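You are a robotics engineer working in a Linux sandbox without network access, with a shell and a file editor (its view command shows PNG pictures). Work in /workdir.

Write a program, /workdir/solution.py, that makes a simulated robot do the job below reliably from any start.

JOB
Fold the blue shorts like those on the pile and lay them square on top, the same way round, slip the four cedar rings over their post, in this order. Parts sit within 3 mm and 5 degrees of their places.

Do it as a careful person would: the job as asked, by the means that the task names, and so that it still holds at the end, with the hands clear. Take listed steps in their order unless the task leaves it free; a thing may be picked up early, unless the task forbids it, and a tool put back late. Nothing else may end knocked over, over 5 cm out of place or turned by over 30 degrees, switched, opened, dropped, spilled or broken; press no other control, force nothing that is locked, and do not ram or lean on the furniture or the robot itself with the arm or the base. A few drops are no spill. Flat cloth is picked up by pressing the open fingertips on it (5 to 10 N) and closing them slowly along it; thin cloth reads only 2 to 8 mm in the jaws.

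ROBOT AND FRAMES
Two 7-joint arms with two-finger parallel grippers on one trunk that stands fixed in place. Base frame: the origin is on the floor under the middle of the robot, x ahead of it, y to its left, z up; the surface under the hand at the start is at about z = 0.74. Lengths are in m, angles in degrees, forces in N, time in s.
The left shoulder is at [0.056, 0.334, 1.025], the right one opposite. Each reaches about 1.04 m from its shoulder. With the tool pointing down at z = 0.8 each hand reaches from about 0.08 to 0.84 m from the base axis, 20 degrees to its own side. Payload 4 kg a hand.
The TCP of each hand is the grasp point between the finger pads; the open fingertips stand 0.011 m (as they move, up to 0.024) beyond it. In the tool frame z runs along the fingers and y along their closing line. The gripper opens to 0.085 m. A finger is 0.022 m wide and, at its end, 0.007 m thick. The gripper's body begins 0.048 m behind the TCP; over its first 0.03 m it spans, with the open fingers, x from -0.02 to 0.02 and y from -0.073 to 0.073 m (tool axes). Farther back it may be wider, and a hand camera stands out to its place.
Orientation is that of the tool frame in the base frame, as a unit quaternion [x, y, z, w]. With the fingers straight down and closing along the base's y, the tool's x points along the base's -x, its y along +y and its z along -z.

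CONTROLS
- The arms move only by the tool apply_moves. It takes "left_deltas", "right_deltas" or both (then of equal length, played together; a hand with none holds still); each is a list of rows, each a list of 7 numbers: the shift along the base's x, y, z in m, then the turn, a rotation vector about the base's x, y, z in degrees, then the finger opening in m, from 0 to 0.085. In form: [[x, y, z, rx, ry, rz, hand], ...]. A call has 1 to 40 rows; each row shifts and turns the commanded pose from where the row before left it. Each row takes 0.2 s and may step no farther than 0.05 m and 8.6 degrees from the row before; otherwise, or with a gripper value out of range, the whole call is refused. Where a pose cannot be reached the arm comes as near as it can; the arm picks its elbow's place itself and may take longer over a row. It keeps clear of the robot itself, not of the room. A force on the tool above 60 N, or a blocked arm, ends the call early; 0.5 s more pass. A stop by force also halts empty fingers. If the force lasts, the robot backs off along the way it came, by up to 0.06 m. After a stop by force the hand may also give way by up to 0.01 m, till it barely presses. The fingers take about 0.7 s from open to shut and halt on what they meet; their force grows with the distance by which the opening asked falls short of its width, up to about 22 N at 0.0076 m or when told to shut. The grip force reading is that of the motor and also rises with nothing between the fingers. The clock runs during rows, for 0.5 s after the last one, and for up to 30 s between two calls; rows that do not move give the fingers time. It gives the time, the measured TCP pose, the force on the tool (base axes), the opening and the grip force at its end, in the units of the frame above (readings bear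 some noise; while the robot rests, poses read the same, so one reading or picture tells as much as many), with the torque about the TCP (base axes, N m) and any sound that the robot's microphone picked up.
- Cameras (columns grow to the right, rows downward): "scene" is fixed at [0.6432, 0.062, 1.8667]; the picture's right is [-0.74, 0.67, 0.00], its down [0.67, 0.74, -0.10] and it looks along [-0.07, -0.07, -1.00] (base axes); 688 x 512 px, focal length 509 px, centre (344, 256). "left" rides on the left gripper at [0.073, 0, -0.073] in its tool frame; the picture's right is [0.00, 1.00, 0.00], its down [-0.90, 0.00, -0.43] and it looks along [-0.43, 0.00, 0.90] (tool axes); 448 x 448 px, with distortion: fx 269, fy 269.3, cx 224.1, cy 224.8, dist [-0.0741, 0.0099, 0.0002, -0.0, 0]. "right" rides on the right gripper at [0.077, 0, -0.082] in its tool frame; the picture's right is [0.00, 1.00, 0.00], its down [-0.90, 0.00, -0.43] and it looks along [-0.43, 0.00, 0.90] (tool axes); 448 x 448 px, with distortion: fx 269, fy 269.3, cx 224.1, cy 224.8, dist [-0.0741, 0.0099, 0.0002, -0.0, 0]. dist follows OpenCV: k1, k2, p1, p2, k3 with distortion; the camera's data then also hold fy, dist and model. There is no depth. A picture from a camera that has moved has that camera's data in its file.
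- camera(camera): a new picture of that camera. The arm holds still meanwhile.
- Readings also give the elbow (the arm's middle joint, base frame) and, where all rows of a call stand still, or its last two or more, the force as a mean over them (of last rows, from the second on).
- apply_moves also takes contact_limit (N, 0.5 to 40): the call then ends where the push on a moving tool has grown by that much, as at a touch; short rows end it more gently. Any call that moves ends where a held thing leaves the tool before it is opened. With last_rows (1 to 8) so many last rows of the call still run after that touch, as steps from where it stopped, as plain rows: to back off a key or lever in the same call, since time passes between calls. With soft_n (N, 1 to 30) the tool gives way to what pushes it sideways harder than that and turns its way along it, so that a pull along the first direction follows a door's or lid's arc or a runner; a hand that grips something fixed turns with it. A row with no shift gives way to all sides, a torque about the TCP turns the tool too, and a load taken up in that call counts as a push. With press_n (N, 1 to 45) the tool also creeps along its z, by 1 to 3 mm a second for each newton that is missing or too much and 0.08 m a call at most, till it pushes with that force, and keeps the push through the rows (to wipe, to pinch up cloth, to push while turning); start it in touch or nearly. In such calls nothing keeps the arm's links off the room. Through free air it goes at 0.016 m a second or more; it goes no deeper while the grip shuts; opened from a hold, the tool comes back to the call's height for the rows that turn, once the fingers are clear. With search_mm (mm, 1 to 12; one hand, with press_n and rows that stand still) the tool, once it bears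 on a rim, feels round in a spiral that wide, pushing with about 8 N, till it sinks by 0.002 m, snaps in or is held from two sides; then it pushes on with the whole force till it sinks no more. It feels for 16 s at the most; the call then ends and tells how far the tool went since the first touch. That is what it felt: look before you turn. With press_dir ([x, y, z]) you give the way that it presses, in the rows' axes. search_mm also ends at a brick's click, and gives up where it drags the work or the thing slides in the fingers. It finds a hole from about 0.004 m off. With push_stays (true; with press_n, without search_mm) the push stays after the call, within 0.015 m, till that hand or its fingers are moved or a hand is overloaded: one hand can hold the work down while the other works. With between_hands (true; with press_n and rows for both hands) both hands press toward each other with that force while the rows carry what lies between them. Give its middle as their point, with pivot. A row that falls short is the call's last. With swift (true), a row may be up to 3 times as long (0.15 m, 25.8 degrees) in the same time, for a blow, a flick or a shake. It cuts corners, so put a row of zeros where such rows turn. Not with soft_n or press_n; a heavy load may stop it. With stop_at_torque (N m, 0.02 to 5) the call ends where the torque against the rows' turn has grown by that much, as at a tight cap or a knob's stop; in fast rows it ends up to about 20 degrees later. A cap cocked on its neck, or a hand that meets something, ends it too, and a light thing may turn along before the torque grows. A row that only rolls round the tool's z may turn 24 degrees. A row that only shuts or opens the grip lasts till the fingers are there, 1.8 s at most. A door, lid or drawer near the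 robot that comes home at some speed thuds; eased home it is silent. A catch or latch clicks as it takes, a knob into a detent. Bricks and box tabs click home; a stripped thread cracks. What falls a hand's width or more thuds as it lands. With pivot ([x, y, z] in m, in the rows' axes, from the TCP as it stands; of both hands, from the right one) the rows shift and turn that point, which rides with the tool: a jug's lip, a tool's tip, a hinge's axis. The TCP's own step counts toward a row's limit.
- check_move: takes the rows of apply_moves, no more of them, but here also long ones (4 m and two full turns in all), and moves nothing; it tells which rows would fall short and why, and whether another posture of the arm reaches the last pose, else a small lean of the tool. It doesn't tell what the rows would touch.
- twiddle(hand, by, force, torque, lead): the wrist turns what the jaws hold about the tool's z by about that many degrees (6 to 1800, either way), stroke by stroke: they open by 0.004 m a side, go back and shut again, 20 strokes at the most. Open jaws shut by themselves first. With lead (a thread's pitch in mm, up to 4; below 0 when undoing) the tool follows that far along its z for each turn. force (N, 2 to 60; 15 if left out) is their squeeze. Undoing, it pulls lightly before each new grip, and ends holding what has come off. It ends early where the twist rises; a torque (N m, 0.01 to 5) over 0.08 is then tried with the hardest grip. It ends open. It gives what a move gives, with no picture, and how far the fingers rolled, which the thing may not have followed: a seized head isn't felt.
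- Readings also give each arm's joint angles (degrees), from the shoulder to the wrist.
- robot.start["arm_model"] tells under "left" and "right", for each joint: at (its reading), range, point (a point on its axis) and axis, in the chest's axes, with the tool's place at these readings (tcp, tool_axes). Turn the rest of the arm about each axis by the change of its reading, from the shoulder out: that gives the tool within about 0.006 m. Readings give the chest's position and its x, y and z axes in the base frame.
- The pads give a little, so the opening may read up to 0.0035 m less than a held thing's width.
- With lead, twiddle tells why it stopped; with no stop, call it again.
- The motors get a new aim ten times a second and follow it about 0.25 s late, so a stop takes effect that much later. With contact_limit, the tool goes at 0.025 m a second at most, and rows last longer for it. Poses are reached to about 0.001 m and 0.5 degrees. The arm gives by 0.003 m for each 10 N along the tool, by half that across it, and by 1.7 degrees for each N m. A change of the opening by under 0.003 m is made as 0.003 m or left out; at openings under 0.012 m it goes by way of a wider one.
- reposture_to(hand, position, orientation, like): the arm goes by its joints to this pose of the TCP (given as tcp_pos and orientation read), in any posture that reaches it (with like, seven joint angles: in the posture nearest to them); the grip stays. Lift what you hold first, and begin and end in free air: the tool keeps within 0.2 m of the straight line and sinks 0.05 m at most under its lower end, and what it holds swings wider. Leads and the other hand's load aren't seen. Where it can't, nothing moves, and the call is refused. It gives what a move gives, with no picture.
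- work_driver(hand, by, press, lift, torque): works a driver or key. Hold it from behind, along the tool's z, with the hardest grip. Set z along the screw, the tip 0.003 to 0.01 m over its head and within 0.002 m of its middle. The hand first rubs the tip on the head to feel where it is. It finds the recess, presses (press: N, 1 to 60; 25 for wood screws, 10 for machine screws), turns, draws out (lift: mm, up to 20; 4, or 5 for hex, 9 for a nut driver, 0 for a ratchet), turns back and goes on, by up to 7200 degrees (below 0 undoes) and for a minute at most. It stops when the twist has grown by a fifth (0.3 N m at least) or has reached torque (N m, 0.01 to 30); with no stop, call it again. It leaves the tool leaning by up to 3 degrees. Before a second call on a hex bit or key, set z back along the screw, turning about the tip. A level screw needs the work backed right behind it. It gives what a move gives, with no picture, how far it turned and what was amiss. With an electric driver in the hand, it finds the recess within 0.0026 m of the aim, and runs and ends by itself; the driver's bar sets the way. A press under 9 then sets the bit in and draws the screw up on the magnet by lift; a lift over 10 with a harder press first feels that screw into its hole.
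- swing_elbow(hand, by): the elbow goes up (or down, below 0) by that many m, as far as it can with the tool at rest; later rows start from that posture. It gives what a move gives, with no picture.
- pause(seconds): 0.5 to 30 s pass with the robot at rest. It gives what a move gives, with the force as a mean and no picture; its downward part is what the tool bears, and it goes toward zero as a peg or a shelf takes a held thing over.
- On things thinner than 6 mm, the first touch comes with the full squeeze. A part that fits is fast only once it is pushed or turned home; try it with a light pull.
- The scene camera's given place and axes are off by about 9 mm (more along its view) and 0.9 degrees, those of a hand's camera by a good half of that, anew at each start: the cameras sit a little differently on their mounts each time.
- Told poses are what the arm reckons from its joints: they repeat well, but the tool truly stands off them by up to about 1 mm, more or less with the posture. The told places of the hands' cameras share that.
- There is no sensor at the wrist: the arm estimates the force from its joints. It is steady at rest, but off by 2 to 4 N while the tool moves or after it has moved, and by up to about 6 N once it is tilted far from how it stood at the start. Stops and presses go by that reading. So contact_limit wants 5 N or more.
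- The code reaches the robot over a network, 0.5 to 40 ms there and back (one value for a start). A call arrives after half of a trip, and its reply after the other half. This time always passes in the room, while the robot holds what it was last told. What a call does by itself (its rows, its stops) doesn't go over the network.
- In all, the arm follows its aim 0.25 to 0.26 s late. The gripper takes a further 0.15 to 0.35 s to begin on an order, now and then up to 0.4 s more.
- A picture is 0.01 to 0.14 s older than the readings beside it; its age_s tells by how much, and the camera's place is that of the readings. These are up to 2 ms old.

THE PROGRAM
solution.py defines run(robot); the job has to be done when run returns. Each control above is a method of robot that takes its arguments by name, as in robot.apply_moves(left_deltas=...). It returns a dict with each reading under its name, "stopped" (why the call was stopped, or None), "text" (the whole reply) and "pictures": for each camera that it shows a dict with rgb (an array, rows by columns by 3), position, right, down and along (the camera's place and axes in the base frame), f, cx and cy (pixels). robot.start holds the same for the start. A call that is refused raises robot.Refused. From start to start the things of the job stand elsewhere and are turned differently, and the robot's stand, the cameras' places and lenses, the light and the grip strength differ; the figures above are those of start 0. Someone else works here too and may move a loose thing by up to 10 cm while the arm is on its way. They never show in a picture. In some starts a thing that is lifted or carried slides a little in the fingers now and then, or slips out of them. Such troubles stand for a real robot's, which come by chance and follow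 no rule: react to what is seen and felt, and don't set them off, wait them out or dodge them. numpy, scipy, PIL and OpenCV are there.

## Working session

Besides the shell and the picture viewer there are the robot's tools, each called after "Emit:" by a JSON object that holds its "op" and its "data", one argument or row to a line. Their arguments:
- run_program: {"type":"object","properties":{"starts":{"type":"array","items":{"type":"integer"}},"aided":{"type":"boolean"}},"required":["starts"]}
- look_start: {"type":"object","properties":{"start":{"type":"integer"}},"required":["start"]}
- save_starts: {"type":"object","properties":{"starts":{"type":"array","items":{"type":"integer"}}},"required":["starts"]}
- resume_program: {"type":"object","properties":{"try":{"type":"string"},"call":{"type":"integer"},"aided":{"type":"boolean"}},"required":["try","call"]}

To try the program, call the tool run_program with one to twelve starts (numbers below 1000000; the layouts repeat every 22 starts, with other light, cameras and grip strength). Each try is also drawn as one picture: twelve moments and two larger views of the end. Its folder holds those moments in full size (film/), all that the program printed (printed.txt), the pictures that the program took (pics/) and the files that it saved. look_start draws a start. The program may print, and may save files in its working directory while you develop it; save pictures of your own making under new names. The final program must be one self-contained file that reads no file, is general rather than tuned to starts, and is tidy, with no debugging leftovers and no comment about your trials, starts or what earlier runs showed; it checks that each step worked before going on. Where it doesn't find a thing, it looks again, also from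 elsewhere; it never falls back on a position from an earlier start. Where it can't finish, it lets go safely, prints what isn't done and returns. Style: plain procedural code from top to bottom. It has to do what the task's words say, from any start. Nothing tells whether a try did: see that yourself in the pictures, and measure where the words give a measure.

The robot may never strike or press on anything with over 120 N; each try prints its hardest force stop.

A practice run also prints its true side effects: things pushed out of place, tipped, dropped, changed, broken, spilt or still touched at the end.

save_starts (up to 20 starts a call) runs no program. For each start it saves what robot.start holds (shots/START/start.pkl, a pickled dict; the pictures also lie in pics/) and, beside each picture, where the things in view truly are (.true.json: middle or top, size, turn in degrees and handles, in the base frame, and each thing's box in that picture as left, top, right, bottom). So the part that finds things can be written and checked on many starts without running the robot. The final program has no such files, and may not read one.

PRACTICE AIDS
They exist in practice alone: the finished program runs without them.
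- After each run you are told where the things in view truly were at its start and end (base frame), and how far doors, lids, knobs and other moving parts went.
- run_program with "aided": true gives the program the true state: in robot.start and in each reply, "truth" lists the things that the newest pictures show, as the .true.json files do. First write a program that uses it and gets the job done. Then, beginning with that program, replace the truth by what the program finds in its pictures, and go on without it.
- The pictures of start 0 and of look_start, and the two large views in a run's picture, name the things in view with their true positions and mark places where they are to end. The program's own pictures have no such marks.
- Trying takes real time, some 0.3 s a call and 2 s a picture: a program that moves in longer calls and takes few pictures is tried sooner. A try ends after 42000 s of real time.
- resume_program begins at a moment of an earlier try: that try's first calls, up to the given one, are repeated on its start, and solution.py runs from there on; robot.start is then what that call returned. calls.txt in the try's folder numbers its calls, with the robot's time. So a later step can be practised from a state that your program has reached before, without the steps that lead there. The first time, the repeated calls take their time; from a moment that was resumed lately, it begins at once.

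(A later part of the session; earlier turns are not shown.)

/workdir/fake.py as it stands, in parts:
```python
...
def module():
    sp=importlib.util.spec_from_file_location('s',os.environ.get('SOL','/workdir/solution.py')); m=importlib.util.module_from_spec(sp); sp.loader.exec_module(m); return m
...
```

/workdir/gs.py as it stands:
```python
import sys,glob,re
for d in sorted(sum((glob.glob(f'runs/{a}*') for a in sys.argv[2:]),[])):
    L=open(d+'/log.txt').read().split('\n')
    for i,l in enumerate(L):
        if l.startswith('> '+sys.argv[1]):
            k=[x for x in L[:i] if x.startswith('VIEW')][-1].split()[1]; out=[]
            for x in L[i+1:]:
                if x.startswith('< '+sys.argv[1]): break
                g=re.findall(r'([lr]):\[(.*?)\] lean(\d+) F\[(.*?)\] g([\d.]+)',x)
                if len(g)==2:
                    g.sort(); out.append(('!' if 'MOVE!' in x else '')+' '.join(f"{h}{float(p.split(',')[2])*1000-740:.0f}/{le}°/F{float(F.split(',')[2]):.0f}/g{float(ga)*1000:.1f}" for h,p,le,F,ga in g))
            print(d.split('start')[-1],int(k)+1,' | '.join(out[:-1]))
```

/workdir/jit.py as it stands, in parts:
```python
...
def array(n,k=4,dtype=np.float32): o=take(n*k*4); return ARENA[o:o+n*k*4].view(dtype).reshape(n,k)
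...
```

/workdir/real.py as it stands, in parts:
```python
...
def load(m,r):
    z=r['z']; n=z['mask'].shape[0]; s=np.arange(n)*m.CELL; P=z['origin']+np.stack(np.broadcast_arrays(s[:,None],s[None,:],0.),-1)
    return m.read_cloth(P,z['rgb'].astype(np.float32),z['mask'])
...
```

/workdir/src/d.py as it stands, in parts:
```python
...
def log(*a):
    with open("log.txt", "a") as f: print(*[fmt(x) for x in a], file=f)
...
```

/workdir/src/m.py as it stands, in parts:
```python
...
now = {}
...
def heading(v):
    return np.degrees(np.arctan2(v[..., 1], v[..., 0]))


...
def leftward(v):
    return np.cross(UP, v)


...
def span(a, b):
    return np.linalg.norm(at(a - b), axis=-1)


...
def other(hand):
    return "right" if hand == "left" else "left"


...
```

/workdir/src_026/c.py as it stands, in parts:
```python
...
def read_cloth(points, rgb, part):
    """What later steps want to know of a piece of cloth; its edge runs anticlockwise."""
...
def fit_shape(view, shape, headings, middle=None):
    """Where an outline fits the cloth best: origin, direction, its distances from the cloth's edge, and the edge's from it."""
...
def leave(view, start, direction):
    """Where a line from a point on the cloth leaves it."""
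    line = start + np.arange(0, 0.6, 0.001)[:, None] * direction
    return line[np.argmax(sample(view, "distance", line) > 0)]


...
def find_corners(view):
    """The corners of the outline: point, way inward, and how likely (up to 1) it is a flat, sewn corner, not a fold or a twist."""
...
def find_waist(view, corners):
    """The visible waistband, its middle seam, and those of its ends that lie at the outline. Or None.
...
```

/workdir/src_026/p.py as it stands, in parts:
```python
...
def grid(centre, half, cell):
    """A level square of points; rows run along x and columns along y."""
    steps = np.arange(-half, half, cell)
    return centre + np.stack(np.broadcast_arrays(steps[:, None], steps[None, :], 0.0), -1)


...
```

```bash
cd /workdir; export OMP_NUM_THREADS=1; for s in 5019 5020; do grep -o "real=[0-9]*" runs/027_start$s/log.txt | tail -1; done; ls -l --time-style=full-iso runs/027_start5019/log.txt runs/027_start5012/world.pkl; cp v/a.png v/nv27.png; python gs.py stack 027; python gs.py halve 026 027; python nt.py 027_start5012 027_start5015 027_start5017 027_start5020 2>&1 | tail; cat nt.py | head -20; python hs.py 027
```

```text
real=11828
real=8466
-rw-r--r-- 1 agent agent   980 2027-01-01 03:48:47.660016199 +0000 runs/027_start5012/world.pkl
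-rw-r--r-- 1 agent agent 88955 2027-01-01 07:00:57.110872469 +0000 runs/027_start5019/log.txt
5012 9 l24/14°/F5/g60.5 r15/5°/F4/g85.1 | l27/18°/F7/g6.7 r27/14°/F6/g10.9 | l64/51°/F3/g2.4 r64/47°/F11/g5.1
5015 10 l24/15°/F6/g60.8 r16/5°/F2/g85.1 | !l29/19°/F3/g5.6 r30/13°/F3/g10.1 | l68/47°/F6/g3.1 r66/47°/F12/g7.6
5015 21 l24/17°/F5/g60.8 r15/5°/F4/g85.1 | l27/21°/F6/g4.5 r27/14°/F7/g8.7 | l67/47°/F8/g3.9 r61/47°/F7/g4.5
5017 11 l25/43°/F1/g60.0 r15/5°/F2/g85.1 | l27/44°/F4/g5.3 r28/14°/F6/g6.5 | l62/53°/F3/g4.2 r63/47°/F11/g4.9
5019 13 l20/7°/F2/g60.5 r14/5°/F3/g85.1 | l25/12°/F12/g18.7 r28/14°/F8/g5.6 | l83/81°/F-3/g3.6 r61/47°/F11/g5.6
5020 9 l25/27°/F3/g60.4 r17/19°/F5/g85.2 | l31/29°/F8/g6.4 r28/22°/F6/g8.0 | l65/48°/F8/g4.0 r62/48°/F7/g6.0
5022 12 l25/21°/F2/g60.5 r15/5°/F-0/g85.2 | l28/24°/F6/g8.4 r28/14°/F9/g6.7 | !l204/21°/F-1/g0.0 r202/15°/F-2/g4.1 | l67/51°/F-2/g0.0 r67/47°/F4/g4.1
5022 22 l23/7°/F4/g60.7 r17/9°/F3/g85.2 | l27/14°/F8/g7.2 r27/16°/F7/g4.3 | l66/55°/F3/g4.8 r63/47°/F4/g4.1
5023 11 l23/6°/F5/g60.5 r19/40°/F4/g85.3 | !l31/13°/F8/g4.1 r31/42°/F4/g9.2 | l56/78°/F5/g2.4 r72/47°/F3/g6.1
5000 8 l13/0°/F6/g85.2 r16/25°/F3/g85.2 | l27/0°/F5/g6.0 r30/27°/F5/g2.8 | l165/0°/F-1/g4.0 r161/28°/F-3/g2.4 | l172/0°/F-1/g4.0 r166/30°/F-1/g2.4 | l34/0°/F7/g4.4 r36/48°/F4/g2.4
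5001 8 l14/6°/F4/g85.2 r19/54°/F2/g76.8 | l27/6°/F8/g2.3 r27/55°/F7/g3.6 | l163/10°/F-1/g2.3 r151/55°/F-0/g3.6 | !l168/14°/F-0/g2.3 r159/55°/F-1/g3.6 | l30/1°/F4/g2.3 r59/60°/F0/g3.2
5001 15 l14/4°/F4/g85.2 r20/54°/F3/g70.5 | l27/4°/F8/g6.0 r25/55°/F6/g4.8 | l164/6°/F1/g4.8 r157/55°/F-2/g4.8 | !l168/11°/F2/g5.2 r160/55°/F-1/g4.8 | l31/0°/F4/g4.8 r58/59°/F1/g4.4
5002 8 l13/0°/F4/g85.1 r21/20°/F4/g70.3 | l27/0°/F6/g4.2 r28/23°/F5/g3.4 | l165/0°/F-2/g4.2 r163/26°/F-2/g3.0 | !l168/0°/F-1/g4.2 r165/27°/F0/g2.7 | l35/0°/F6/g4.2 r35/48°/F0/g2.7
5002 16 l18/3°/F5/g70.7 r14/0°/F2/g85.1 | l25/11°/F12/g10.3 r27/0°/F5/g4.9 | l165/11°/F0/g9.9 r164/0°/F-3/g4.2 | !l169/12°/F-0/g10.3 r168/0°/F-1/g4.2 | l30/0°/F3/g5.3 r32/0°/F2/g4.6
5003 8 l14/0°/F6/g85.1 r20/42°/F3/g78.9 | l28/0°/F9/g6.9 r29/44°/F7/g4.0 | l164/0°/F0/g4.3 r155/43°/F-1/g2.3 | !l169/0°/F0/g4.3 r164/45°/F-1/g2.3 | l35/0°/F6/g5.0 r34/50°/F3/g2.3
5004 8 l21/50°/F6/g70.4 r14/0°/F5/g85.2 | l26/51°/F6/g9.2 r27/0°/F6/g4.4 | l154/51°/F0/g8.8 r164/0°/F-1/g4.4 | !l159/51°/F1/g9.2 r168/1°/F-1/g4.4 | l34/19°/F3/g8.0 r31/1°/F3/g4.4
5005 7 l14/0°/F2/g85.1 r19/23°/F5/g78.8 | l28/0°/F7/g8.0 r32/25°/F8/g3.2 | l164/0°/F-2/g3.6 r159/28°/F1/g2.9 | !l168/1°/F-2/g3.6 r164/29°/F-1/g2.9 | l35/35°/F3/g3.6 r37/49°/F1/g2.9
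5005 14 l14/0°/F3/g85.1 r20/22°/F3/g74.9 | l27/0°/F6/g10.1 r28/25°/F7/g4.7 | l165/0°/F1/g4.0 r161/27°/F1/g4.7 | !l168/0°/F-2/g4.0 r165/29°/F-1/g4.7 | l34/35°/F5/g4.0 r38/49°/F0/g4.7
5006 7 l14/0°/F5/g85.1 r18/17°/F4/g80.3 | l27/0°/F7/g3.3 r28/19°/F5/g5.5 | l165/1°/F-1/g2.9 r163/22°/F0/g1.5 | !l170/0°/F0/g2.9 r167/24°/F0/g1.5 | l35/0°/F7/g3.3 r35/50°/F1/g1.5
5007 19 l14/8°/F4/g85.2 r21/54°/F2/g70.4 | l30/8°/F9/g6.8 r27/55°/F7/g3.6 | l162/12°/F-1/g4.0 r151/55°/F-2/g3.6 | !l166/16°/F-2/g4.0 r158/55°/F-2/g3.6 | l34/0°/F5/g4.0 r59/59°/F-3/g3.6
5008 16 l14/6°/F4/g85.1 r21/54°/F4/g77.5 | l27/6°/F4/g4.6 r26/55°/F8/g9.9 | l164/9°/F-4/g3.4 r150/54°/F-2/g9.5 | !l166/13°/F-3/g3.4 r160/55°/F-1/g3.0 | l34/1°/F4/g3.4 r58/60°/F-0/g3.0
5009 7 l14/0°/F2/g85.1 r19/24°/F3/g76.2 | l27/1°/F4/g5.2 r32/27°/F8/g3.0 | l165/0°/F-3/g4.8 r159/28°/F-2/g2.2 | l170/1°/F-1/g4.8 r167/30°/F-2/g2.2 | l32/1°/F-1/g4.8 r35/50°/F-1/g2.2
5010 6 l13/0°/F2/g85.1 r20/21°/F2/g74.2 | l26/0°/F5/g4.0 r30/23°/F9/g4.0 | l166/0°/F-2/g4.0 r159/26°/F-2/g4.0 | !l168/1°/F-0/g3.6 r165/27°/F-1/g4.0 | l36/0°/F5/g4.0 r36/46°/F1/g3.6
5011 7 l13/0°/F2/g85.1 r19/16°/F6/g75.2 | l28/0°/F9/g5.6 r27/20°/F6/g4.8 | l164/0°/F-1/g4.8 r162/22°/F1/g3.5 | !l168/1°/F-2/g4.8 r168/23°/F1/g4.0 | l32/0°/F0/g4.8 r35/47°/F3/g4.0
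5012 7 l13/0°/F2/g85.1 r15/12°/F5/g85.1 | !l27/0°/F-0/g4.0 r32/17°/F3/g2.9 | l169/0°/F-1/g4.0 r166/20°/F0/g2.9 | l172/1°/F-2/g4.0 r168/22°/F1/g2.9 | l32/0°/F2/g4.0 r35/48°/F1/g2.9
5013 7 l13/0°/F4/g85.1 r17/22°/F3/g82.4 | l28/0°/F6/g4.5 r28/25°/F4/g2.9 | l165/0°/F-2/g3.5 r162/28°/F-3/g2.9 | !l169/0°/F-1/g3.5 r165/29°/F0/g2.9 | l34/0°/F6/g3.5 r36/46°/F1/g2.9
5015 8 l13/0°/F5/g85.1 r17/24°/F4/g85.7 | !l27/0°/F1/g4.5 r31/27°/F3/g2.5 | l169/0°/F-1/g4.5 r167/28°/F-1/g2.5 | l170/0°/F-0/g4.5 r166/32°/F-0/g2.5 | l32/0°/F2/g4.5 r34/46°/F4/g2.5
5015 19 l14/0°/F3/g85.1 r18/21°/F5/g82.9 | l26/1°/F5/g4.5 r28/23°/F6/g3.6 | l165/0°/F-0/g4.5 r163/25°/F0/g3.6 | !l168/0°/F1/g4.5 r164/26°/F-1/g3.6 | l31/0°/F2/g4.5 r32/47°/F0/g3.6
5016 7 l13/0°/F4/g85.0 r15/15°/F5/g85.4 | l27/0°/F5/g3.5 r28/18°/F7/g4.7 | l166/0°/F-1/g3.5 r163/21°/F-1/g4.7 | !l167/1°/F-2/g3.5 r166/22°/F-1/g4.7 | l36/0°/F5/g3.5 r36/48°/F1/g4.7
5016 15 l13/0°/F2/g85.0 r13/2°/F7/g85.0 | !l27/0°/F2/g23.0 r26/11°/F2/g5.9 | l169/2°/F-0/g0.0 r169/11°/F0/g5.5 | l31/0°/F-0/g0.0 r35/44°/F1/g5.5
5017 9 l14/0°/F2/g85.1 r18/43°/F3/g85.1 | l28/0°/F6/g3.4 r29/44°/F5/g6.5 | l165/0°/F-0/g3.4 r155/43°/F-3/g5.3 | !l167/0°/F-2/g3.4 r160/44°/F-1/g5.3 | l37/1°/F6/g4.2 r37/46°/F-2/g5.3
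5018 11 l15/12°/F4/g85.1 r17/54°/F3/g85.1 | l28/12°/F5/g3.9 r25/55°/F5/g8.5 | l163/15°/F-1/g3.9 r155/55°/F-2/g7.6 | !l167/20°/F-1/g3.9 r160/55°/F-2/g2.8 | l35/0°/F4/g3.9 r60/60°/F1/g2.8
5019 11 l19/44°/F3/g82.4 r13/0°/F3/g85.1 | l27/45°/F5/g4.0 r28/1°/F6/g4.9 | l157/45°/F-1/g3.6 r165/0°/F-2/g4.9 | !l160/46°/F-2/g3.6 r167/0°/F-2/g4.9 | l35/11°/F6/g3.6 r32/0°/F2/g4.9
5019 21 l19/41°/F2/g82.8 r18/32°/F2/g85.1 | l28/42°/F6/g10.4 r29/32°/F6/g4.0 | l158/41°/F-2/g10.4 r160/34°/F-0/g4.0 | !l162/42°/F-2/g10.4 r163/38°/F0/g4.0 | l33/10°/F3/g4.3 r33/1°/F2/g3.6
5020 7 l13/0°/F4/g85.2 r17/53°/F4/g85.2 | l27/1°/F7/g4.4 r25/53°/F5/g4.4 | l164/0°/F-2/g4.0 r155/53°/F0/g2.8 | l170/1°/F-1/g4.0 r165/53°/F0/g2.8 | l31/0°/F1/g4.0 r36/49°/F3/g2.8
5021 6 l13/0°/F2/g85.2 r16/13°/F4/g82.8 | l27/0°/F7/g3.6 r27/16°/F5/g2.8 | l165/0°/F-2/g3.6 r165/19°/F0/g2.8 | !l167/0°/F-1/g3.6 r166/20°/F0/g2.8 | l32/0°/F2/g3.6 r31/48°/F-0/g2.8
5021 12 l17/24°/F4/g85.2 r14/3°/F6/g82.4 | l29/24°/F6/g6.8 r26/12°/F8/g11.6 | l164/25°/F-1/g6.4 r165/11°/F-0/g11.6 | !l164/25°/F0/g6.4 r169/12°/F-0/g11.6 | l33/0°/F2/g4.8 r29/50°/F2/g10.0
5022 10 l14/0°/F4/g85.2 r16/22°/F2/g85.2 | l27/1°/F7/g6.7 r29/25°/F6/g2.9 | l165/0°/F-2/g3.6 r161/26°/F-1/g2.9 | l170/0°/F-3/g3.6 r167/28°/F-2/g2.9 | l33/0°/F2/g3.6 r34/48°/F2/g2.9
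5022 20 l14/3°/F7/g83.3 r14/0°/F1/g85.2 | l26/12°/F10/g9.1 r27/1°/F4/g3.1 | l164/11°/F-2/g8.9 r164/2°/F-3/g3.1 | !l168/12°/F-2/g9.1 r167/2°/F-1/g3.1 | l31/0°/F-1/g9.6 r32/0°/F-0/g3.1
5023 9 l16/8°/F3/g85.3 r18/54°/F6/g85.3 | l29/8°/F7/g4.1 r24/55°/F8/g5.1 | l160/12°/F-3/g4.1 r154/54°/F0/g5.1 | !l166/15°/F-3/g4.1 r160/55°/F1/g5.1 | l34/0°/F4/g4.1 r59/59°/F1/g4.4
Traceback (most recent call last):
  File "/workdir/nt.py", line 18, in <module>
    with Pool(2) as p: print(*sum(p.map(job,sys.argv[1:],1),[]),sep='\n')
                                  ~~~~~^^^^^^^^^^^^^^^^^^^^
FileNotFoundError: [Errno 2] No such file or directory: 'runs/027_startstart5015/log.txt'
import sys,re,real,pickle,cv2,numpy as np
from fake import module
from multiprocessing import Pool
def job(name):
    run,st=name.split('_'); m=module(); d=f'runs/{run}_start{st}'; L=open(d+'/log.txt').read().split('\n'); out=[]; m.now.update(pickle.load(open(d+'/world.pkl','rb')))
    def view(k):
        z=np.load(f'{d}/v{k:02d}.npz'); P=m.grid(z['origin']+[.6,.6,0],.6,m.CELL); return m.read_cloth(P,z['rgb'].astype(np.float32),z['mask']>0)
    for i,l in enumerate(L):
        if l.startswith('TRUTH'):
            T=eval(l[6:]); o,a=[np.array(eval(x)) for x in re.findall(r'\[.*?\]',L[i+1])]; V=[x for x in L[:i] if x.startswith('VIEW')][-1].split(); k=int(V[1]); v=view(k); bare=view(k-1); band=m.find_band(v)
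            eye=pickle.load(open(f'{d}/s{int(V[3]):03d}.pkl','rb'))['pic']['position']; loc=lambda p:(p-o)@np.c_[a,-m.leftward(a)]
            E=loc(v['edge']); B=loc(bare['edge']); C=loc(np.array(T['corners']+T['own_corners']+[T['neck']])); box=lambda E:np.round(1000*np.r_[-E[:,0].min(),E[:,0].max()-.26,-E[:,1].min(),E[:,1].max()-.294]).astype(int)
            beyond=np.minimum(np.c_[-E,E-(.26,.294)].max(1),m.sample(bare,'distance',v['edge'])); sl=np.hypot(*np.gradient(cv2.GaussianBlur(v['shade'],(0,0),1.5)))
            cr=sl[m.depth_in(v['points'],o,a,(.03,.2),(-.19,-.05))>0].mean()
            out.append(f"{name:8} {L[i-1][5]} seen n/f/l/r {box(E)} bare {box(B)} true {box(C)} beyond {beyond.max()*1000:.0f} crease {cr:.3f} band {band is not None and round(1000*(loc(band)[:,0].mean()+.04-.26))} top {T['top_z']-.772:.3f} eye {np.round(loc(np.array(eye)),2)} {eye[2]-.78:.2f}")
    return out
if __name__=='__main__':
    with Pool(2) as p: print(*sum(p.map(job,sys.argv[1:],1),[]),sep='\n')
```

View /workdir/v/nv27.png

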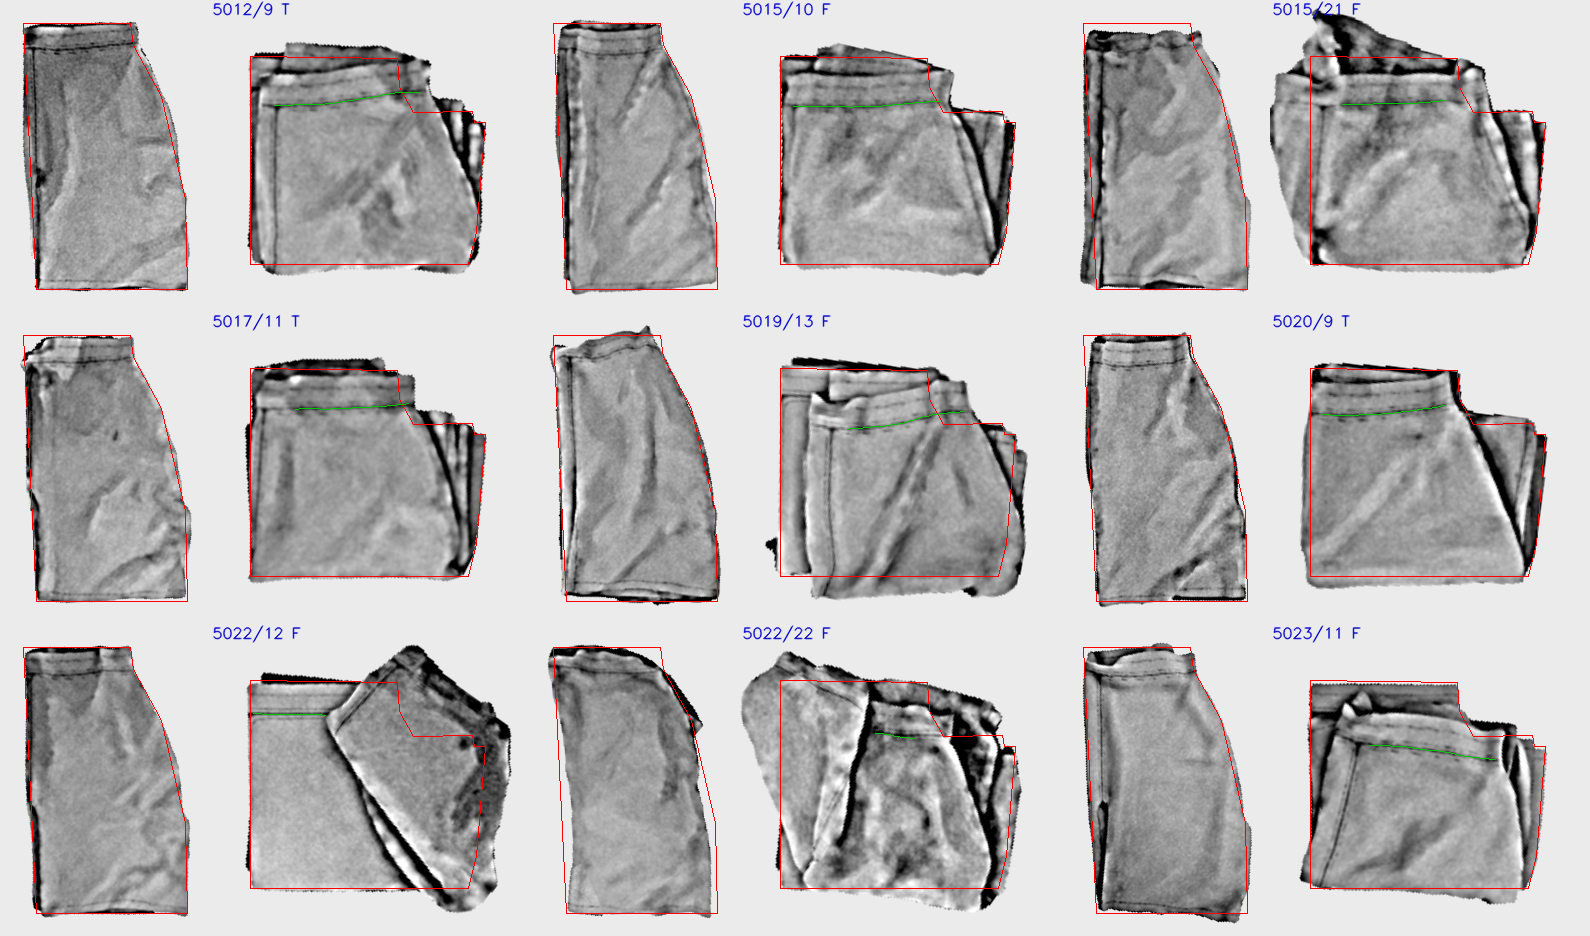

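View /workdir/v/a.png

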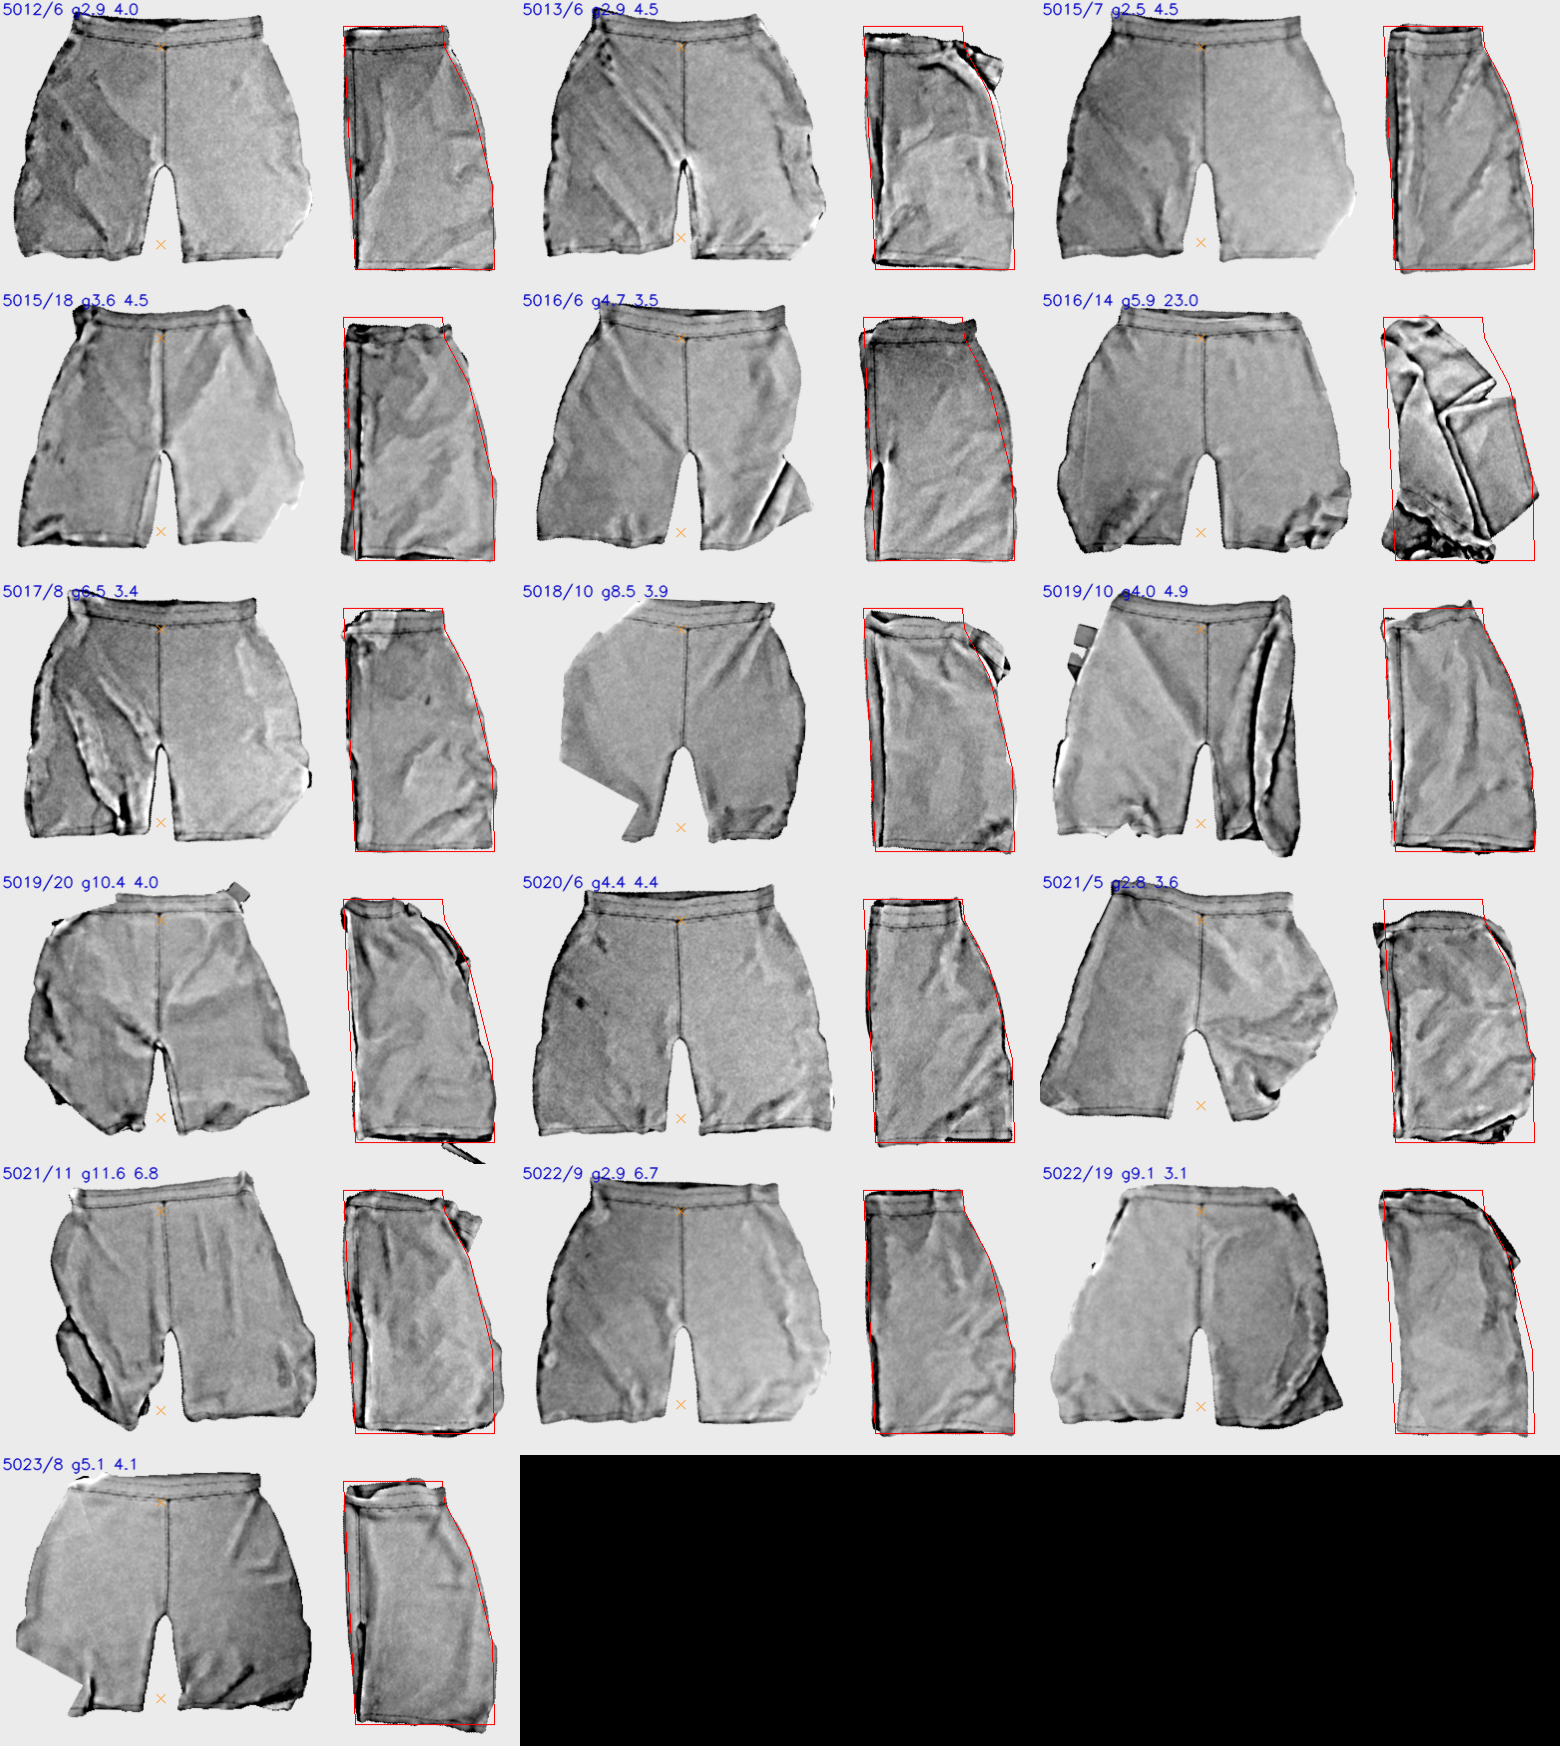

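```bash
cd /workdir; export OMP_NUM_THREADS=1; python nt.py 027_5012 027_5015 027_5017 027_5020 027_5019 027_5023; cat > nk.py <<'EOF'
# flat state before each halving: where the true top-edge middle lies, the grip gap and the strip's outcome
import sys,re,glob,pickle,cv2,numpy as np
from fake import module
from multiprocessing import Pool
def job(d):
    m=module(); L=open(d+'/log.txt').read().split('\n'); out=[]; m.now.update(pickle.load(open(d+'/world.pkl','rb')))
    def view(k):
        z=np.load(f'{d}/v{k:02d}.npz'); return m.read_cloth(m.grid(z['origin']+[.6,.6,0],.6,m.CELL),z['rgb'].astype(np.float32),z['mask']>0)
    for i,l in enumerate(L):
        if l.startswith('> halve '):
            lead=l.split()[3]; V=[x for x in L[:i] if x.startswith('VIEW')][-1]; k=int(V.split()[1]); T=eval(V[V.index('{'):])
            v=view(k); w=m.find_waist(v,m.find_corners(v))
            if not w or not w['seam']: continue
            s,dn=w['seam']; e=m.leave(v,s,-dn); txt=''
            if T['neck']: n=np.array(T['neck']); txt=f"neck in {(n-e)@dn*1000:3.0f} z {n[2]*1000-740:2.0f}"
            g=next(j for j in range(i,len(L)) if L[j].startswith('< grip')); h=m.other(lead)[0]
            G=[re.search(h+r':\[.*? g([\d.]+)',x) for x in L[g-1:g+8]]; G=[round(float(x[1])*1000,1) for x in G if x][:4]
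            ends=[p for p,_ in w['ends']]; sag=(s-np.mean(ends,0))@dn*1000 if len(ends)==2 else np.nan
            res=''
            j=next((j for j in range(i,len(L)) if L[j].startswith('< halve')),None)
            if j and L[j].startswith('< halve ['):
                jj=next((q for q in range(j,len(L)) if L[q].startswith('VIEW')),None)
                if jj:
                    v2=view(int(L[jj].split()[1])); o,a,r,_=m.fit_shape(v2,m.HALVED,[m.heading(np.array(eval(L[j][8:])))]); E=(v2['edge']-o)@np.c_[a,-m.leftward(a)]
                    sd=np.array([-cv2.pointPolygonTest(np.float32(m.HALVED),tuple(map(float,p)),True) for p in E]); res=f"out {sd[E[:,0]>.12].max()*1000:.0f}"
            out.append(f"{d[5:].replace('start',''):9}:{k:2d} lead {lead[0]} edge-seam {m.span(e,s)*1000:3.0f} sag {sag:3.0f} {txt:18} gaps {G} {res}")
    return out
if __name__=='__main__':
    D=sorted(sum((glob.glob(f'runs/{a}*') for a in sys.argv[1:]),[]))
    with Pool(2) as p: print(*sum(p.map(job,D,1),[]),sep='\n')
EOF
python nk.py 023 024 025 026 027
```

```text
027_5012 T seen n/f/l/r [13 17  2 -1] bare [6 9 6 4] true [ 13  16 -20 -10] beyond 10 crease 0.013 band -14 top 0.035 eye [0.13 0.15] 0.46
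027_5015 F seen n/f/l/r [13 15  2 -3] bare [7 6 6 4] true [  7  13 -15   0] beyond 12 crease 0.016 band -21 top 0.044 eye [0.13 0.14] 0.46
027_5015 F seen n/f/l/r [ 9 57 59  0] bare [7 6 7 4] true [  5  57  -4 -18] beyond 56 crease 0.018 band -18 top 0.052 eye [0.13 0.15] 0.46
027_5017 T seen n/f/l/r [ 7 12  5 -1] bare [5 7 5 4] true [  5  12   1 -25] beyond 10 crease 0.010 band -9 top 0.033 eye [0.13 0.15] 0.46
027_5020 T seen n/f/l/r [15  6 12  0] bare [ 7 10  8  5] true [ 10   0  -6 -12] beyond 12 crease 0.013 band -15 top 0.038 eye [0.13 0.15] 0.46
027_5019 F seen n/f/l/r [29 13 17 14] bare [ 8 28 20  5] true [ 26  -3 -46  13] beyond 26 crease 0.019 band -26 top 0.039 eye [0.13 0.15] 0.46
027_5023 F seen n/f/l/r [18 -5 12  0] bare [4 2 6 4] true [ 19 -32  10 -32] beyond 15 crease 0.017 band -49 top 0.041 eye [0.05 0.16] 0.46
023_15   : 6 lead r edge-seam  58 sag  37 neck in  -2 z  3   gaps [5.6, 5.6, 5.2, 4.1] out 23
023_17   : 9 lead r edge-seam  36 sag  23 neck in  -1 z  2   gaps [3.5, 3.5, 3.5, 3.5] out 114
023_20   : 7 lead r edge-seam  36 sag  35 neck in  34 z  2   gaps [10.0, 10.0, 10.0, 10.0] out 43
023_3    :10 lead r edge-seam  50 sag  38 neck in  -1 z  3   gaps [5.1, 1.9, 1.9, 1.9] out 14
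023_6    : 8 lead l edge-seam  39 sag  39 neck in  -3 z  3   gaps [8.2, 6.8, 7.1, 4.1] out 12
023_8    :11 lead l edge-seam  55 sag  42 neck in  -1 z  2   gaps [4.0, 4.0, 4.0, 4.0] out 8
023_9    : 7 lead l edge-seam  37 sag  25 neck in  -2 z  2   gaps [10.1, 10.1, 10.1, 9.4] out 6
024_22   : 7 lead r edge-seam  41 sag  26 neck in   2 z  5   gaps [6.5, 4.8, 4.8, 4.1] out 13
024_25   :12 lead r edge-seam  33 sag  28 neck in   5 z  2   gaps [85.3, 50.5, 4.0] 
024_25   :15 lead r edge-seam  33 sag  31 neck in  -3 z  2   gaps [4.0, 4.0, 4.0, 4.0] out 4
024_43   : 5 lead l edge-seam  57 sag  40 neck in  -1 z  3   gaps [1.9, 1.9, 1.9, 1.9] out 41
024_43   :10 lead l edge-seam  45 sag  36 neck in  -0 z  7   gaps [2.9, 2.9, 2.9, 85.2] 
024_5    : 9 lead r edge-seam  41 sag  31 neck in  -1 z  1   gaps [8.8, 8.0, 8.3, 5.6] out 5
024_86   :11 lead r edge-seam  52 sag  37 neck in  -1 z  3   gaps [4.9, 2.0, 2.3, 2.3] out 15
025_100  : 6 lead l edge-seam  48 sag  38 neck in  -3 z  3   gaps [2.7, 2.7, 2.7, 2.7] out 31
025_100  :11 lead r edge-seam  45 sag  36 neck in   0 z  8   gaps [3.2, 2.7, 2.7, 2.7] out 13
025_101  : 9 lead l edge-seam  52 sag  30 neck in  -3 z  3   gaps [6.7, 0.0, 0.0, 84.8] 
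025_101  :15 lead l edge-seam  42 sag  33 neck in  -1 z  2   gaps [9.6, 9.6, 9.6, 8.0] out 5
025_105  : 6 lead l edge-seam  44 sag  39 neck in  -2 z  3   gaps [5.3, 2.5, 2.5, 2.5] out 49
025_105  :14 lead r edge-seam  35 sag  24 neck in   1 z  6   gaps [3.6, 3.6, 3.6, 3.1] out 12
025_108  :12 lead r edge-seam  43 sag  38 neck in  -2 z  3   gaps [2.5, 2.5, 2.5, 2.5] out 4
025_109  : 5 lead l edge-seam  48 sag  36 neck in  -2 z  3   gaps [2.5, 2.2, 2.5, 2.2] out 4
025_89   : 7 lead l edge-seam  48 sag  38 neck in  -0 z  4   gaps [4.1, 4.1, 4.1, 4.1] out 13
025_90   :13 lead l edge-seam  40 sag  32 neck in  -5 z  3   gaps [2.0, 2.0, 2.0, 2.0] out 1
025_91   : 9 lead r edge-seam  33 sag  35 neck in  43 z  3   gaps [8.9, 8.3, 3.6, 3.3] out 40
025_93   : 5 lead l edge-seam  46 sag  37 neck in  -1 z  4   gaps [2.7, 2.5, 2.5, 2.5] out 3
025_95   : 9 lead l edge-seam  48 sag  37 neck in  -1 z  2   gaps [2.4, 2.0, 2.0, 2.0] out 8
025_95   :17 lead l edge-seam  44 sag  38 neck in  -1 z  6   gaps [6.4, 6.0, 6.4, 4.8] out 5
025_98   : 9 lead r edge-seam  37 sag  36 neck in   0 z  3   gaps [3.5, 3.5, 3.5, 3.5] out 39
026_5000 : 7 lead l edge-seam  53 sag  38                    gaps [2.8, 2.4, 2.4, 2.4] out 3
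026_5001 : 7 lead l edge-seam  46 sag  33                    gaps [3.6, 3.6, 3.6, 3.2] out 32
026_5001 :14 lead l edge-seam  39 sag  27                    gaps [4.8, 4.8, 4.8, 4.4] out 24
026_5002 : 7 lead l edge-seam  35 sag  37                    gaps [3.4, 3.0, 2.7, 2.7] out 48
026_5002 :15 lead r edge-seam  34 sag  37                    gaps [10.3, 9.9, 10.3, 5.3] out 53
026_5003 : 7 lead l edge-seam  49 sag  42                    gaps [4.0, 2.3, 2.3, 2.3] out 7
026_5004 : 7 lead r edge-seam  35 sag  37                    gaps [9.2, 8.8, 9.2, 8.0] out 15
026_5005 : 6 lead l edge-seam  48 sag  37                    gaps [3.2, 2.9, 2.9, 2.9] out 5
026_5005 :13 lead l edge-seam  44 sag  29                    gaps [4.7, 4.7, 4.7, 4.7] out 7
026_5006 : 6 lead l edge-seam  50 sag  38                    gaps [5.5, 1.5, 1.5, 1.5] out 43
026_5007 :18 lead l edge-seam  35 sag  33                    gaps [3.6, 3.6, 3.6, 3.6] out 15
026_5008 :15 lead l edge-seam  47 sag  29                    gaps [9.9, 9.5, 3.0, 3.0] out 60
026_5009 : 6 lead l edge-seam  46 sag  40                    gaps [3.0, 2.2, 2.2, 2.2] out 5
026_5010 : 5 lead l edge-seam  44 sag  34                    gaps [4.0, 4.0, 4.0, 3.6] out 6
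026_5011 : 6 lead l edge-seam  45 sag  40                    gaps [4.8, 3.5, 4.0, 4.0] out 46
027_5012 : 6 lead l edge-seam  54 sag  40 neck in   1 z  6   gaps [2.9, 2.9, 2.9, 2.9] out 11
027_5013 : 6 lead l edge-seam  39 sag  39 neck in   2 z  2   gaps [2.9, 2.9, 2.9, 2.9] out 51
027_5015 : 7 lead l edge-seam  51 sag  39 neck in  -1 z  4   gaps [2.5, 2.5, 2.5, 2.5] out 5
027_5015 :18 lead l edge-seam  32 sag  35 neck in  24 z  3   gaps [3.6, 3.6, 3.6, 3.6] out 17
027_5016 : 6 lead l edge-seam  55 sag  41 neck in   0 z  5   gaps [4.7, 4.7, 4.7, 4.7] out 25
027_5016 :14 lead l edge-seam  48 sag  24 neck in  -0 z  3   gaps [5.9, 5.5, 5.5, 85.0] 
027_5017 : 8 lead l edge-seam  47 sag  39 neck in  -2 z  4   gaps [6.5, 5.3, 5.3, 5.3] out 6
027_5018 :10 lead l edge-seam  54 sag  34 neck in  -4 z  3   gaps [8.5, 7.6, 2.8, 2.8] out 48
027_5019 :10 lead r edge-seam  35 sag  34 neck in  21 z  3   gaps [4.0, 3.6, 3.6, 3.6] out 15
027_5019 :20 lead r edge-seam  34 sag  -6 neck in  -1 z  1   gaps [10.4, 10.4, 10.4, 4.3] out 6
027_5020 : 6 lead l edge-seam  56 sag  39 neck in  -1 z  4   gaps [4.4, 2.8, 2.8, 2.8] out 4
027_5021 : 5 lead l edge-seam  35 sag  39 neck in  50 z  2   gaps [2.8, 2.8, 2.8, 2.8] out 24
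027_5021 :11 lead l edge-seam  33 sag  25 neck in  -2 z  4   gaps [11.6, 11.6, 11.6, 10.0] out 55
027_5022 : 9 lead l edge-seam  50 sag  35 neck in  -2 z  5   gaps [2.9, 2.9, 2.9, 2.9] out 2
027_5022 :19 lead r edge-seam  35 sag  27 neck in  -1 z  2   gaps [9.1, 8.9, 9.1, 9.6] out 16
027_5023 : 8 lead l edge-seam  47 sag  35 neck in  -2 z  3   gaps [5.1, 5.1, 5.1, 4.4] out 6
```

```bash
cd /workdir; for s in 5019 5023; do n=$(grep -n "^> stack" runs/027_start$s/log.txt | head -1 | cut -d: -f1); sed -n "$n,$((n+9))p" runs/027_start$s/log.txt | cut -c1-420; grep -E "^(BERTH|PILEPOSE)" runs/027_start$s/log.txt; done; n=$(grep -n "^> stack" runs/027_start5022/log.txt | head -1 | cut -d: -f1); sed -n "$n,$((n+7))p" runs/027_start5022/log.txt | cut -c1-420; grep -c "left the tool" runs/02[567]*/log.txt | grep -v ":0"
```

```text
> stack real=3130 <view> [0.558, -0.147, 0.74] [0.702, 0.712, 0.0] 0.004
   move t=485.0 real=3177 l:[0.57, -0.159, 0.76] lean7 F[-0.1, -0.1, 1.6] g0.0605 r:[0.742, -0.328, 0.754] lean5 F[-1.4, -0.1, 2.9] g0.0851 
   move t=488.3 real=3298 l:[0.578, -0.166, 0.765] lean12 F[-17.6, 16.1, 12.2] g0.0187 r:[0.719, -0.303, 0.768] lean14 F[-5.5, 2.2, 8.5] g0.0056 
< grip True
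> lay real=3298 right [0, [0.29, -0.584, 0.74], [-0.984, -0.18, -0.0]] 0.189 {'left': 0.25, 'right': 0.25}
   move t=495.2 real=3539 l:[0.272, -0.481, 0.823] lean81 F[-0.6, 3.3, -3.2] g0.0036 r:[0.298, -0.688, 0.801] lean47 F[4.3, 2.1, 11.0] g0.0056 
   move t=496.8 real=3603 l:[0.249, -0.41, 0.9] lean81 F[-1.3, 2.4, -4.0] g0.0851 r:[0.267, -0.742, 0.895] lean46 F[-0.1, 0.9, 1.0] g0.0851 
< lay True
< stack True
> smooth real=3603 [0.327, -0.679, 0.74]
BERTH [0.415, -0.605, 0.74] 5.772 from [0.33, -0.86, 0.74] -46.728
PILEPOSE [0.249, -0.475, 0.74] [0.984, 0.18, 0.0]
> stack real=3036 <view> [0.68, 0.575, 0.74] [0.431, -0.902, -0.0] 0.004
   move t=428.2 real=3076 l:[0.668, 0.569, 0.763] lean6 F[-2.4, -0.8, 4.9] g0.0605 r:[0.449, 0.46, 0.759] lean40 F[1.3, 2.6, 3.5] g0.0853 
   MOVE! t=430.7 real=3154 l:[0.652, 0.561, 0.771] lean13 F[-1.8, -2.8, 7.7] g0.0041 r:[0.478, 0.46, 0.771] lean42 F[-0.7, 0.1, 3.6] g0.0092 ['stopped in row 5 (right hand): the held thing left the tool; the commanded pose is now the measured one']
< grip True
> lay real=3154 right [0, [0.744, 0.205, 0.74], [-0.883, 0.47, 0.0]] 0.19 {'left': 0.25, 'right': 0.25}
   move t=438.4 real=3446 l:[0.772, 0.298, 0.796] lean78 F[-0.3, -1.8, 5.2] g0.0024 r:[0.686, 0.124, 0.812] lean47 F[0.9, 1.0, 3.3] g0.0061 
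   move t=440.1 real=3506 l:[0.738, 0.342, 0.892] lean77 F[-1.2, -1.0, -0.9] g0.0853 r:[0.633, 0.097, 0.897] lean46 F[1.3, 1.3, 2.5] g0.0853 
< lay True
< stack True
> smooth real=3506 [0.715, 0.11, 0.74]
BERTH [0.835, 0.139, 0.74] -30.046 from [0.85, 0.323, 0.74] 22.454
PILEPOSE [0.781, 0.318, 0.74] [0.883, -0.47, -0.0]
> stack real=3005 <view> [0.805, 0.272, 0.74] [0.575, -0.818, -0.0] 0.004
   move t=462.2 real=3045 l:[0.797, 0.263, 0.765] lean21 F[1.3, 1.1, 2.5] g0.0605 r:[0.594, 0.124, 0.755] lean5 F[0.2, -0.9, -0.3] g0.0852 
   move t=468.7 real=3289 l:[0.781, 0.253, 0.768] lean24 F[5.7, 2.7, 6.2] g0.0084 r:[0.618, 0.143, 0.768] lean14 F[-2.4, 0.7, 9.2] g0.0067 
< grip True
> lay real=3289 right [0, [0.721, -0.379, 0.74], [-0.815, -0.579, -0.0]] 0.188 {'left': 0.25, 'right': 0.25}
   MOVE! t=470.5 real=3358 l:[0.788, 0.232, 0.944] lean21 F[2.6, 1.0, -1.2] g0.0 r:[0.642, 0.106, 0.942] lean15 F[0.3, 1.5, -2.4] g0.0041 ['stopped in row 5 (left hand): the held thing left the tool; the commanded pose is now the measured one']
   move t=476.9 real=3576 l:[0.652, -0.3, 0.807] lean51 F[2.4, 1.1, -2.5] g0.0 r:[0.769, -0.465, 0.807] lean47 F[-0.7, 3.2, 3.8] g0.0041 
   move t=478.9 real=3653 l:[0.596, -0.276, 0.899] lean50 F[1.4, 0.6, -3.5] g0.0847 r:[0.766, -0.526, 0.895] lean47 F[-2.9, 1.5, 1.5] g0.0847 
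runs/025_start101/log.txt:1
runs/025_start108/log.txt:2
runs/025_start109/log.txt:2
runs/025_start89/log.txt:1
runs/025_start91/log.txt:1
runs/025_start98/log.txt:4
runs/026_start5001/log.txt:1
runs/026_start5002/log.txt:1
runs/026_start5003/log.txt:1
runs/026_start5005/log.txt:1
runs/026_start5006/log.txt:2
runs/026_start5011/log.txt:1
runs/027_start5012/log.txt:1
runs/027_start5014/log.txt:2
runs/027_start5015/log.txt:3
runs/027_start5016/log.txt:1
runs/027_start5017/log.txt:2
runs/027_start5018/log.txt:1
runs/027_start5019/log.txt:4
runs/027_start5022/log.txt:3
runs/027_start5023/log.txt:3
```

```bash
cd /workdir; export OMP_NUM_THREADS=1; cat wq.py; python wq.py 027 260 7 5013:8:17 5014:7:22 5018:12:18 2>&1 | tail -40
```

```text
# enlarged views with what find_waist makes of them
import sys,re,pickle,cv2,numpy as np
from fake import module
from multiprocessing import Pool
run=sys.argv[1]; W=int(sys.argv[2]); N=int(sys.argv[3])
def job(j):
    st,k=j; m=module(); d=f'runs/{run}_start{st}' if '_' not in st else 'runs/'+st.replace('_','_start'); m.now.update(pickle.load(open(d+'/world.pkl','rb'))); L=open(d+'/log.txt').read()
    P=re.findall(r'PILE (\[.*?\]) (\S+)',L[:L.index(f'VIEW {k} ')])
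    if P: a=m.way(float(P[-1][1])); m.now['pile']=(np.array(eval(P[-1][0]))-m.placed(m.PILE_MIDDLE,0,a),a)
    z=np.load(f'{d}/v{k:02d}.npz'); v=m.read_cloth(m.grid(z['origin']+[.6,.6,0],.6,m.CELL),z['rgb'].astype(np.float32),z['mask']>0)
    s=v['shade']; hp=s-cv2.GaussianBlur(s,(0,0),4); g=np.clip(150+hp*350+(s-np.median(s[v['mask']>0]))*100,0,255); g[v['mask']==0]=235; v['g']=g
    c=(v['edge'].min(0)+v['edge'].max(0))/2; S=W/.68; Q=m.grid(c,.34,1/S)[:W,:W]; im=cv2.cvtColor(m.sample(v,'g',Q).astype(np.uint8),cv2.COLOR_GRAY2BGR)
    px=lambda p:np.round(((np.atleast_2d(p)-Q[0,0])*S)[:,1::-1]).astype(np.int32); pt=lambda p:tuple(px(p)[0].tolist())
    C=m.find_corners(v); w=m.find_waist(v,C); t=f"{st}.{k} a{v['area']:.3f}"
    for p,i,sw in C: cv2.circle(im,pt(p),3,(0,160,0) if sw>.5 else (0,0,0),1)
    if w:
        cv2.polylines(im,[px(w['band'])],False,(255,0,0),1); t+=f" b{m.span(w['band'][0],w['band'][-1]):.2f} {'W' if w['whole'] else ''}{'T' if w['tucked'] else ''}"
        for p,cl in w['ends']: cv2.drawMarker(im,pt(p),(0,140,255),cv2.MARKER_TILTED_CROSS,10,2)
        if w['seam']: cv2.line(im,pt(w['seam'][0]),pt(w['seam'][0]+.06*w['seam'][1]),(0,0,255),1); t+=' '+'/'.join(f"{m.span(p,w['seam'][0])*100:.0f}" for p,_ in w['ends'])
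    cv2.putText(im,t,(2,12),0,.45,(0,0,200),1,cv2.LINE_AA); return im
J=[(s.split(':')[0],k) for s in sys.argv[4:] for k in range(int(s.split(':')[1]),int(s.split(':')[-1])+1)]
with Pool(2) as p: ims=p.map(job,J,1)
ims+=[ims[0]*0]*(-len(ims)%N); cv2.imwrite('v/a.png',np.vstack([np.hstack(ims[k:k+N]) for k in range(0,len(ims),N)]))
```

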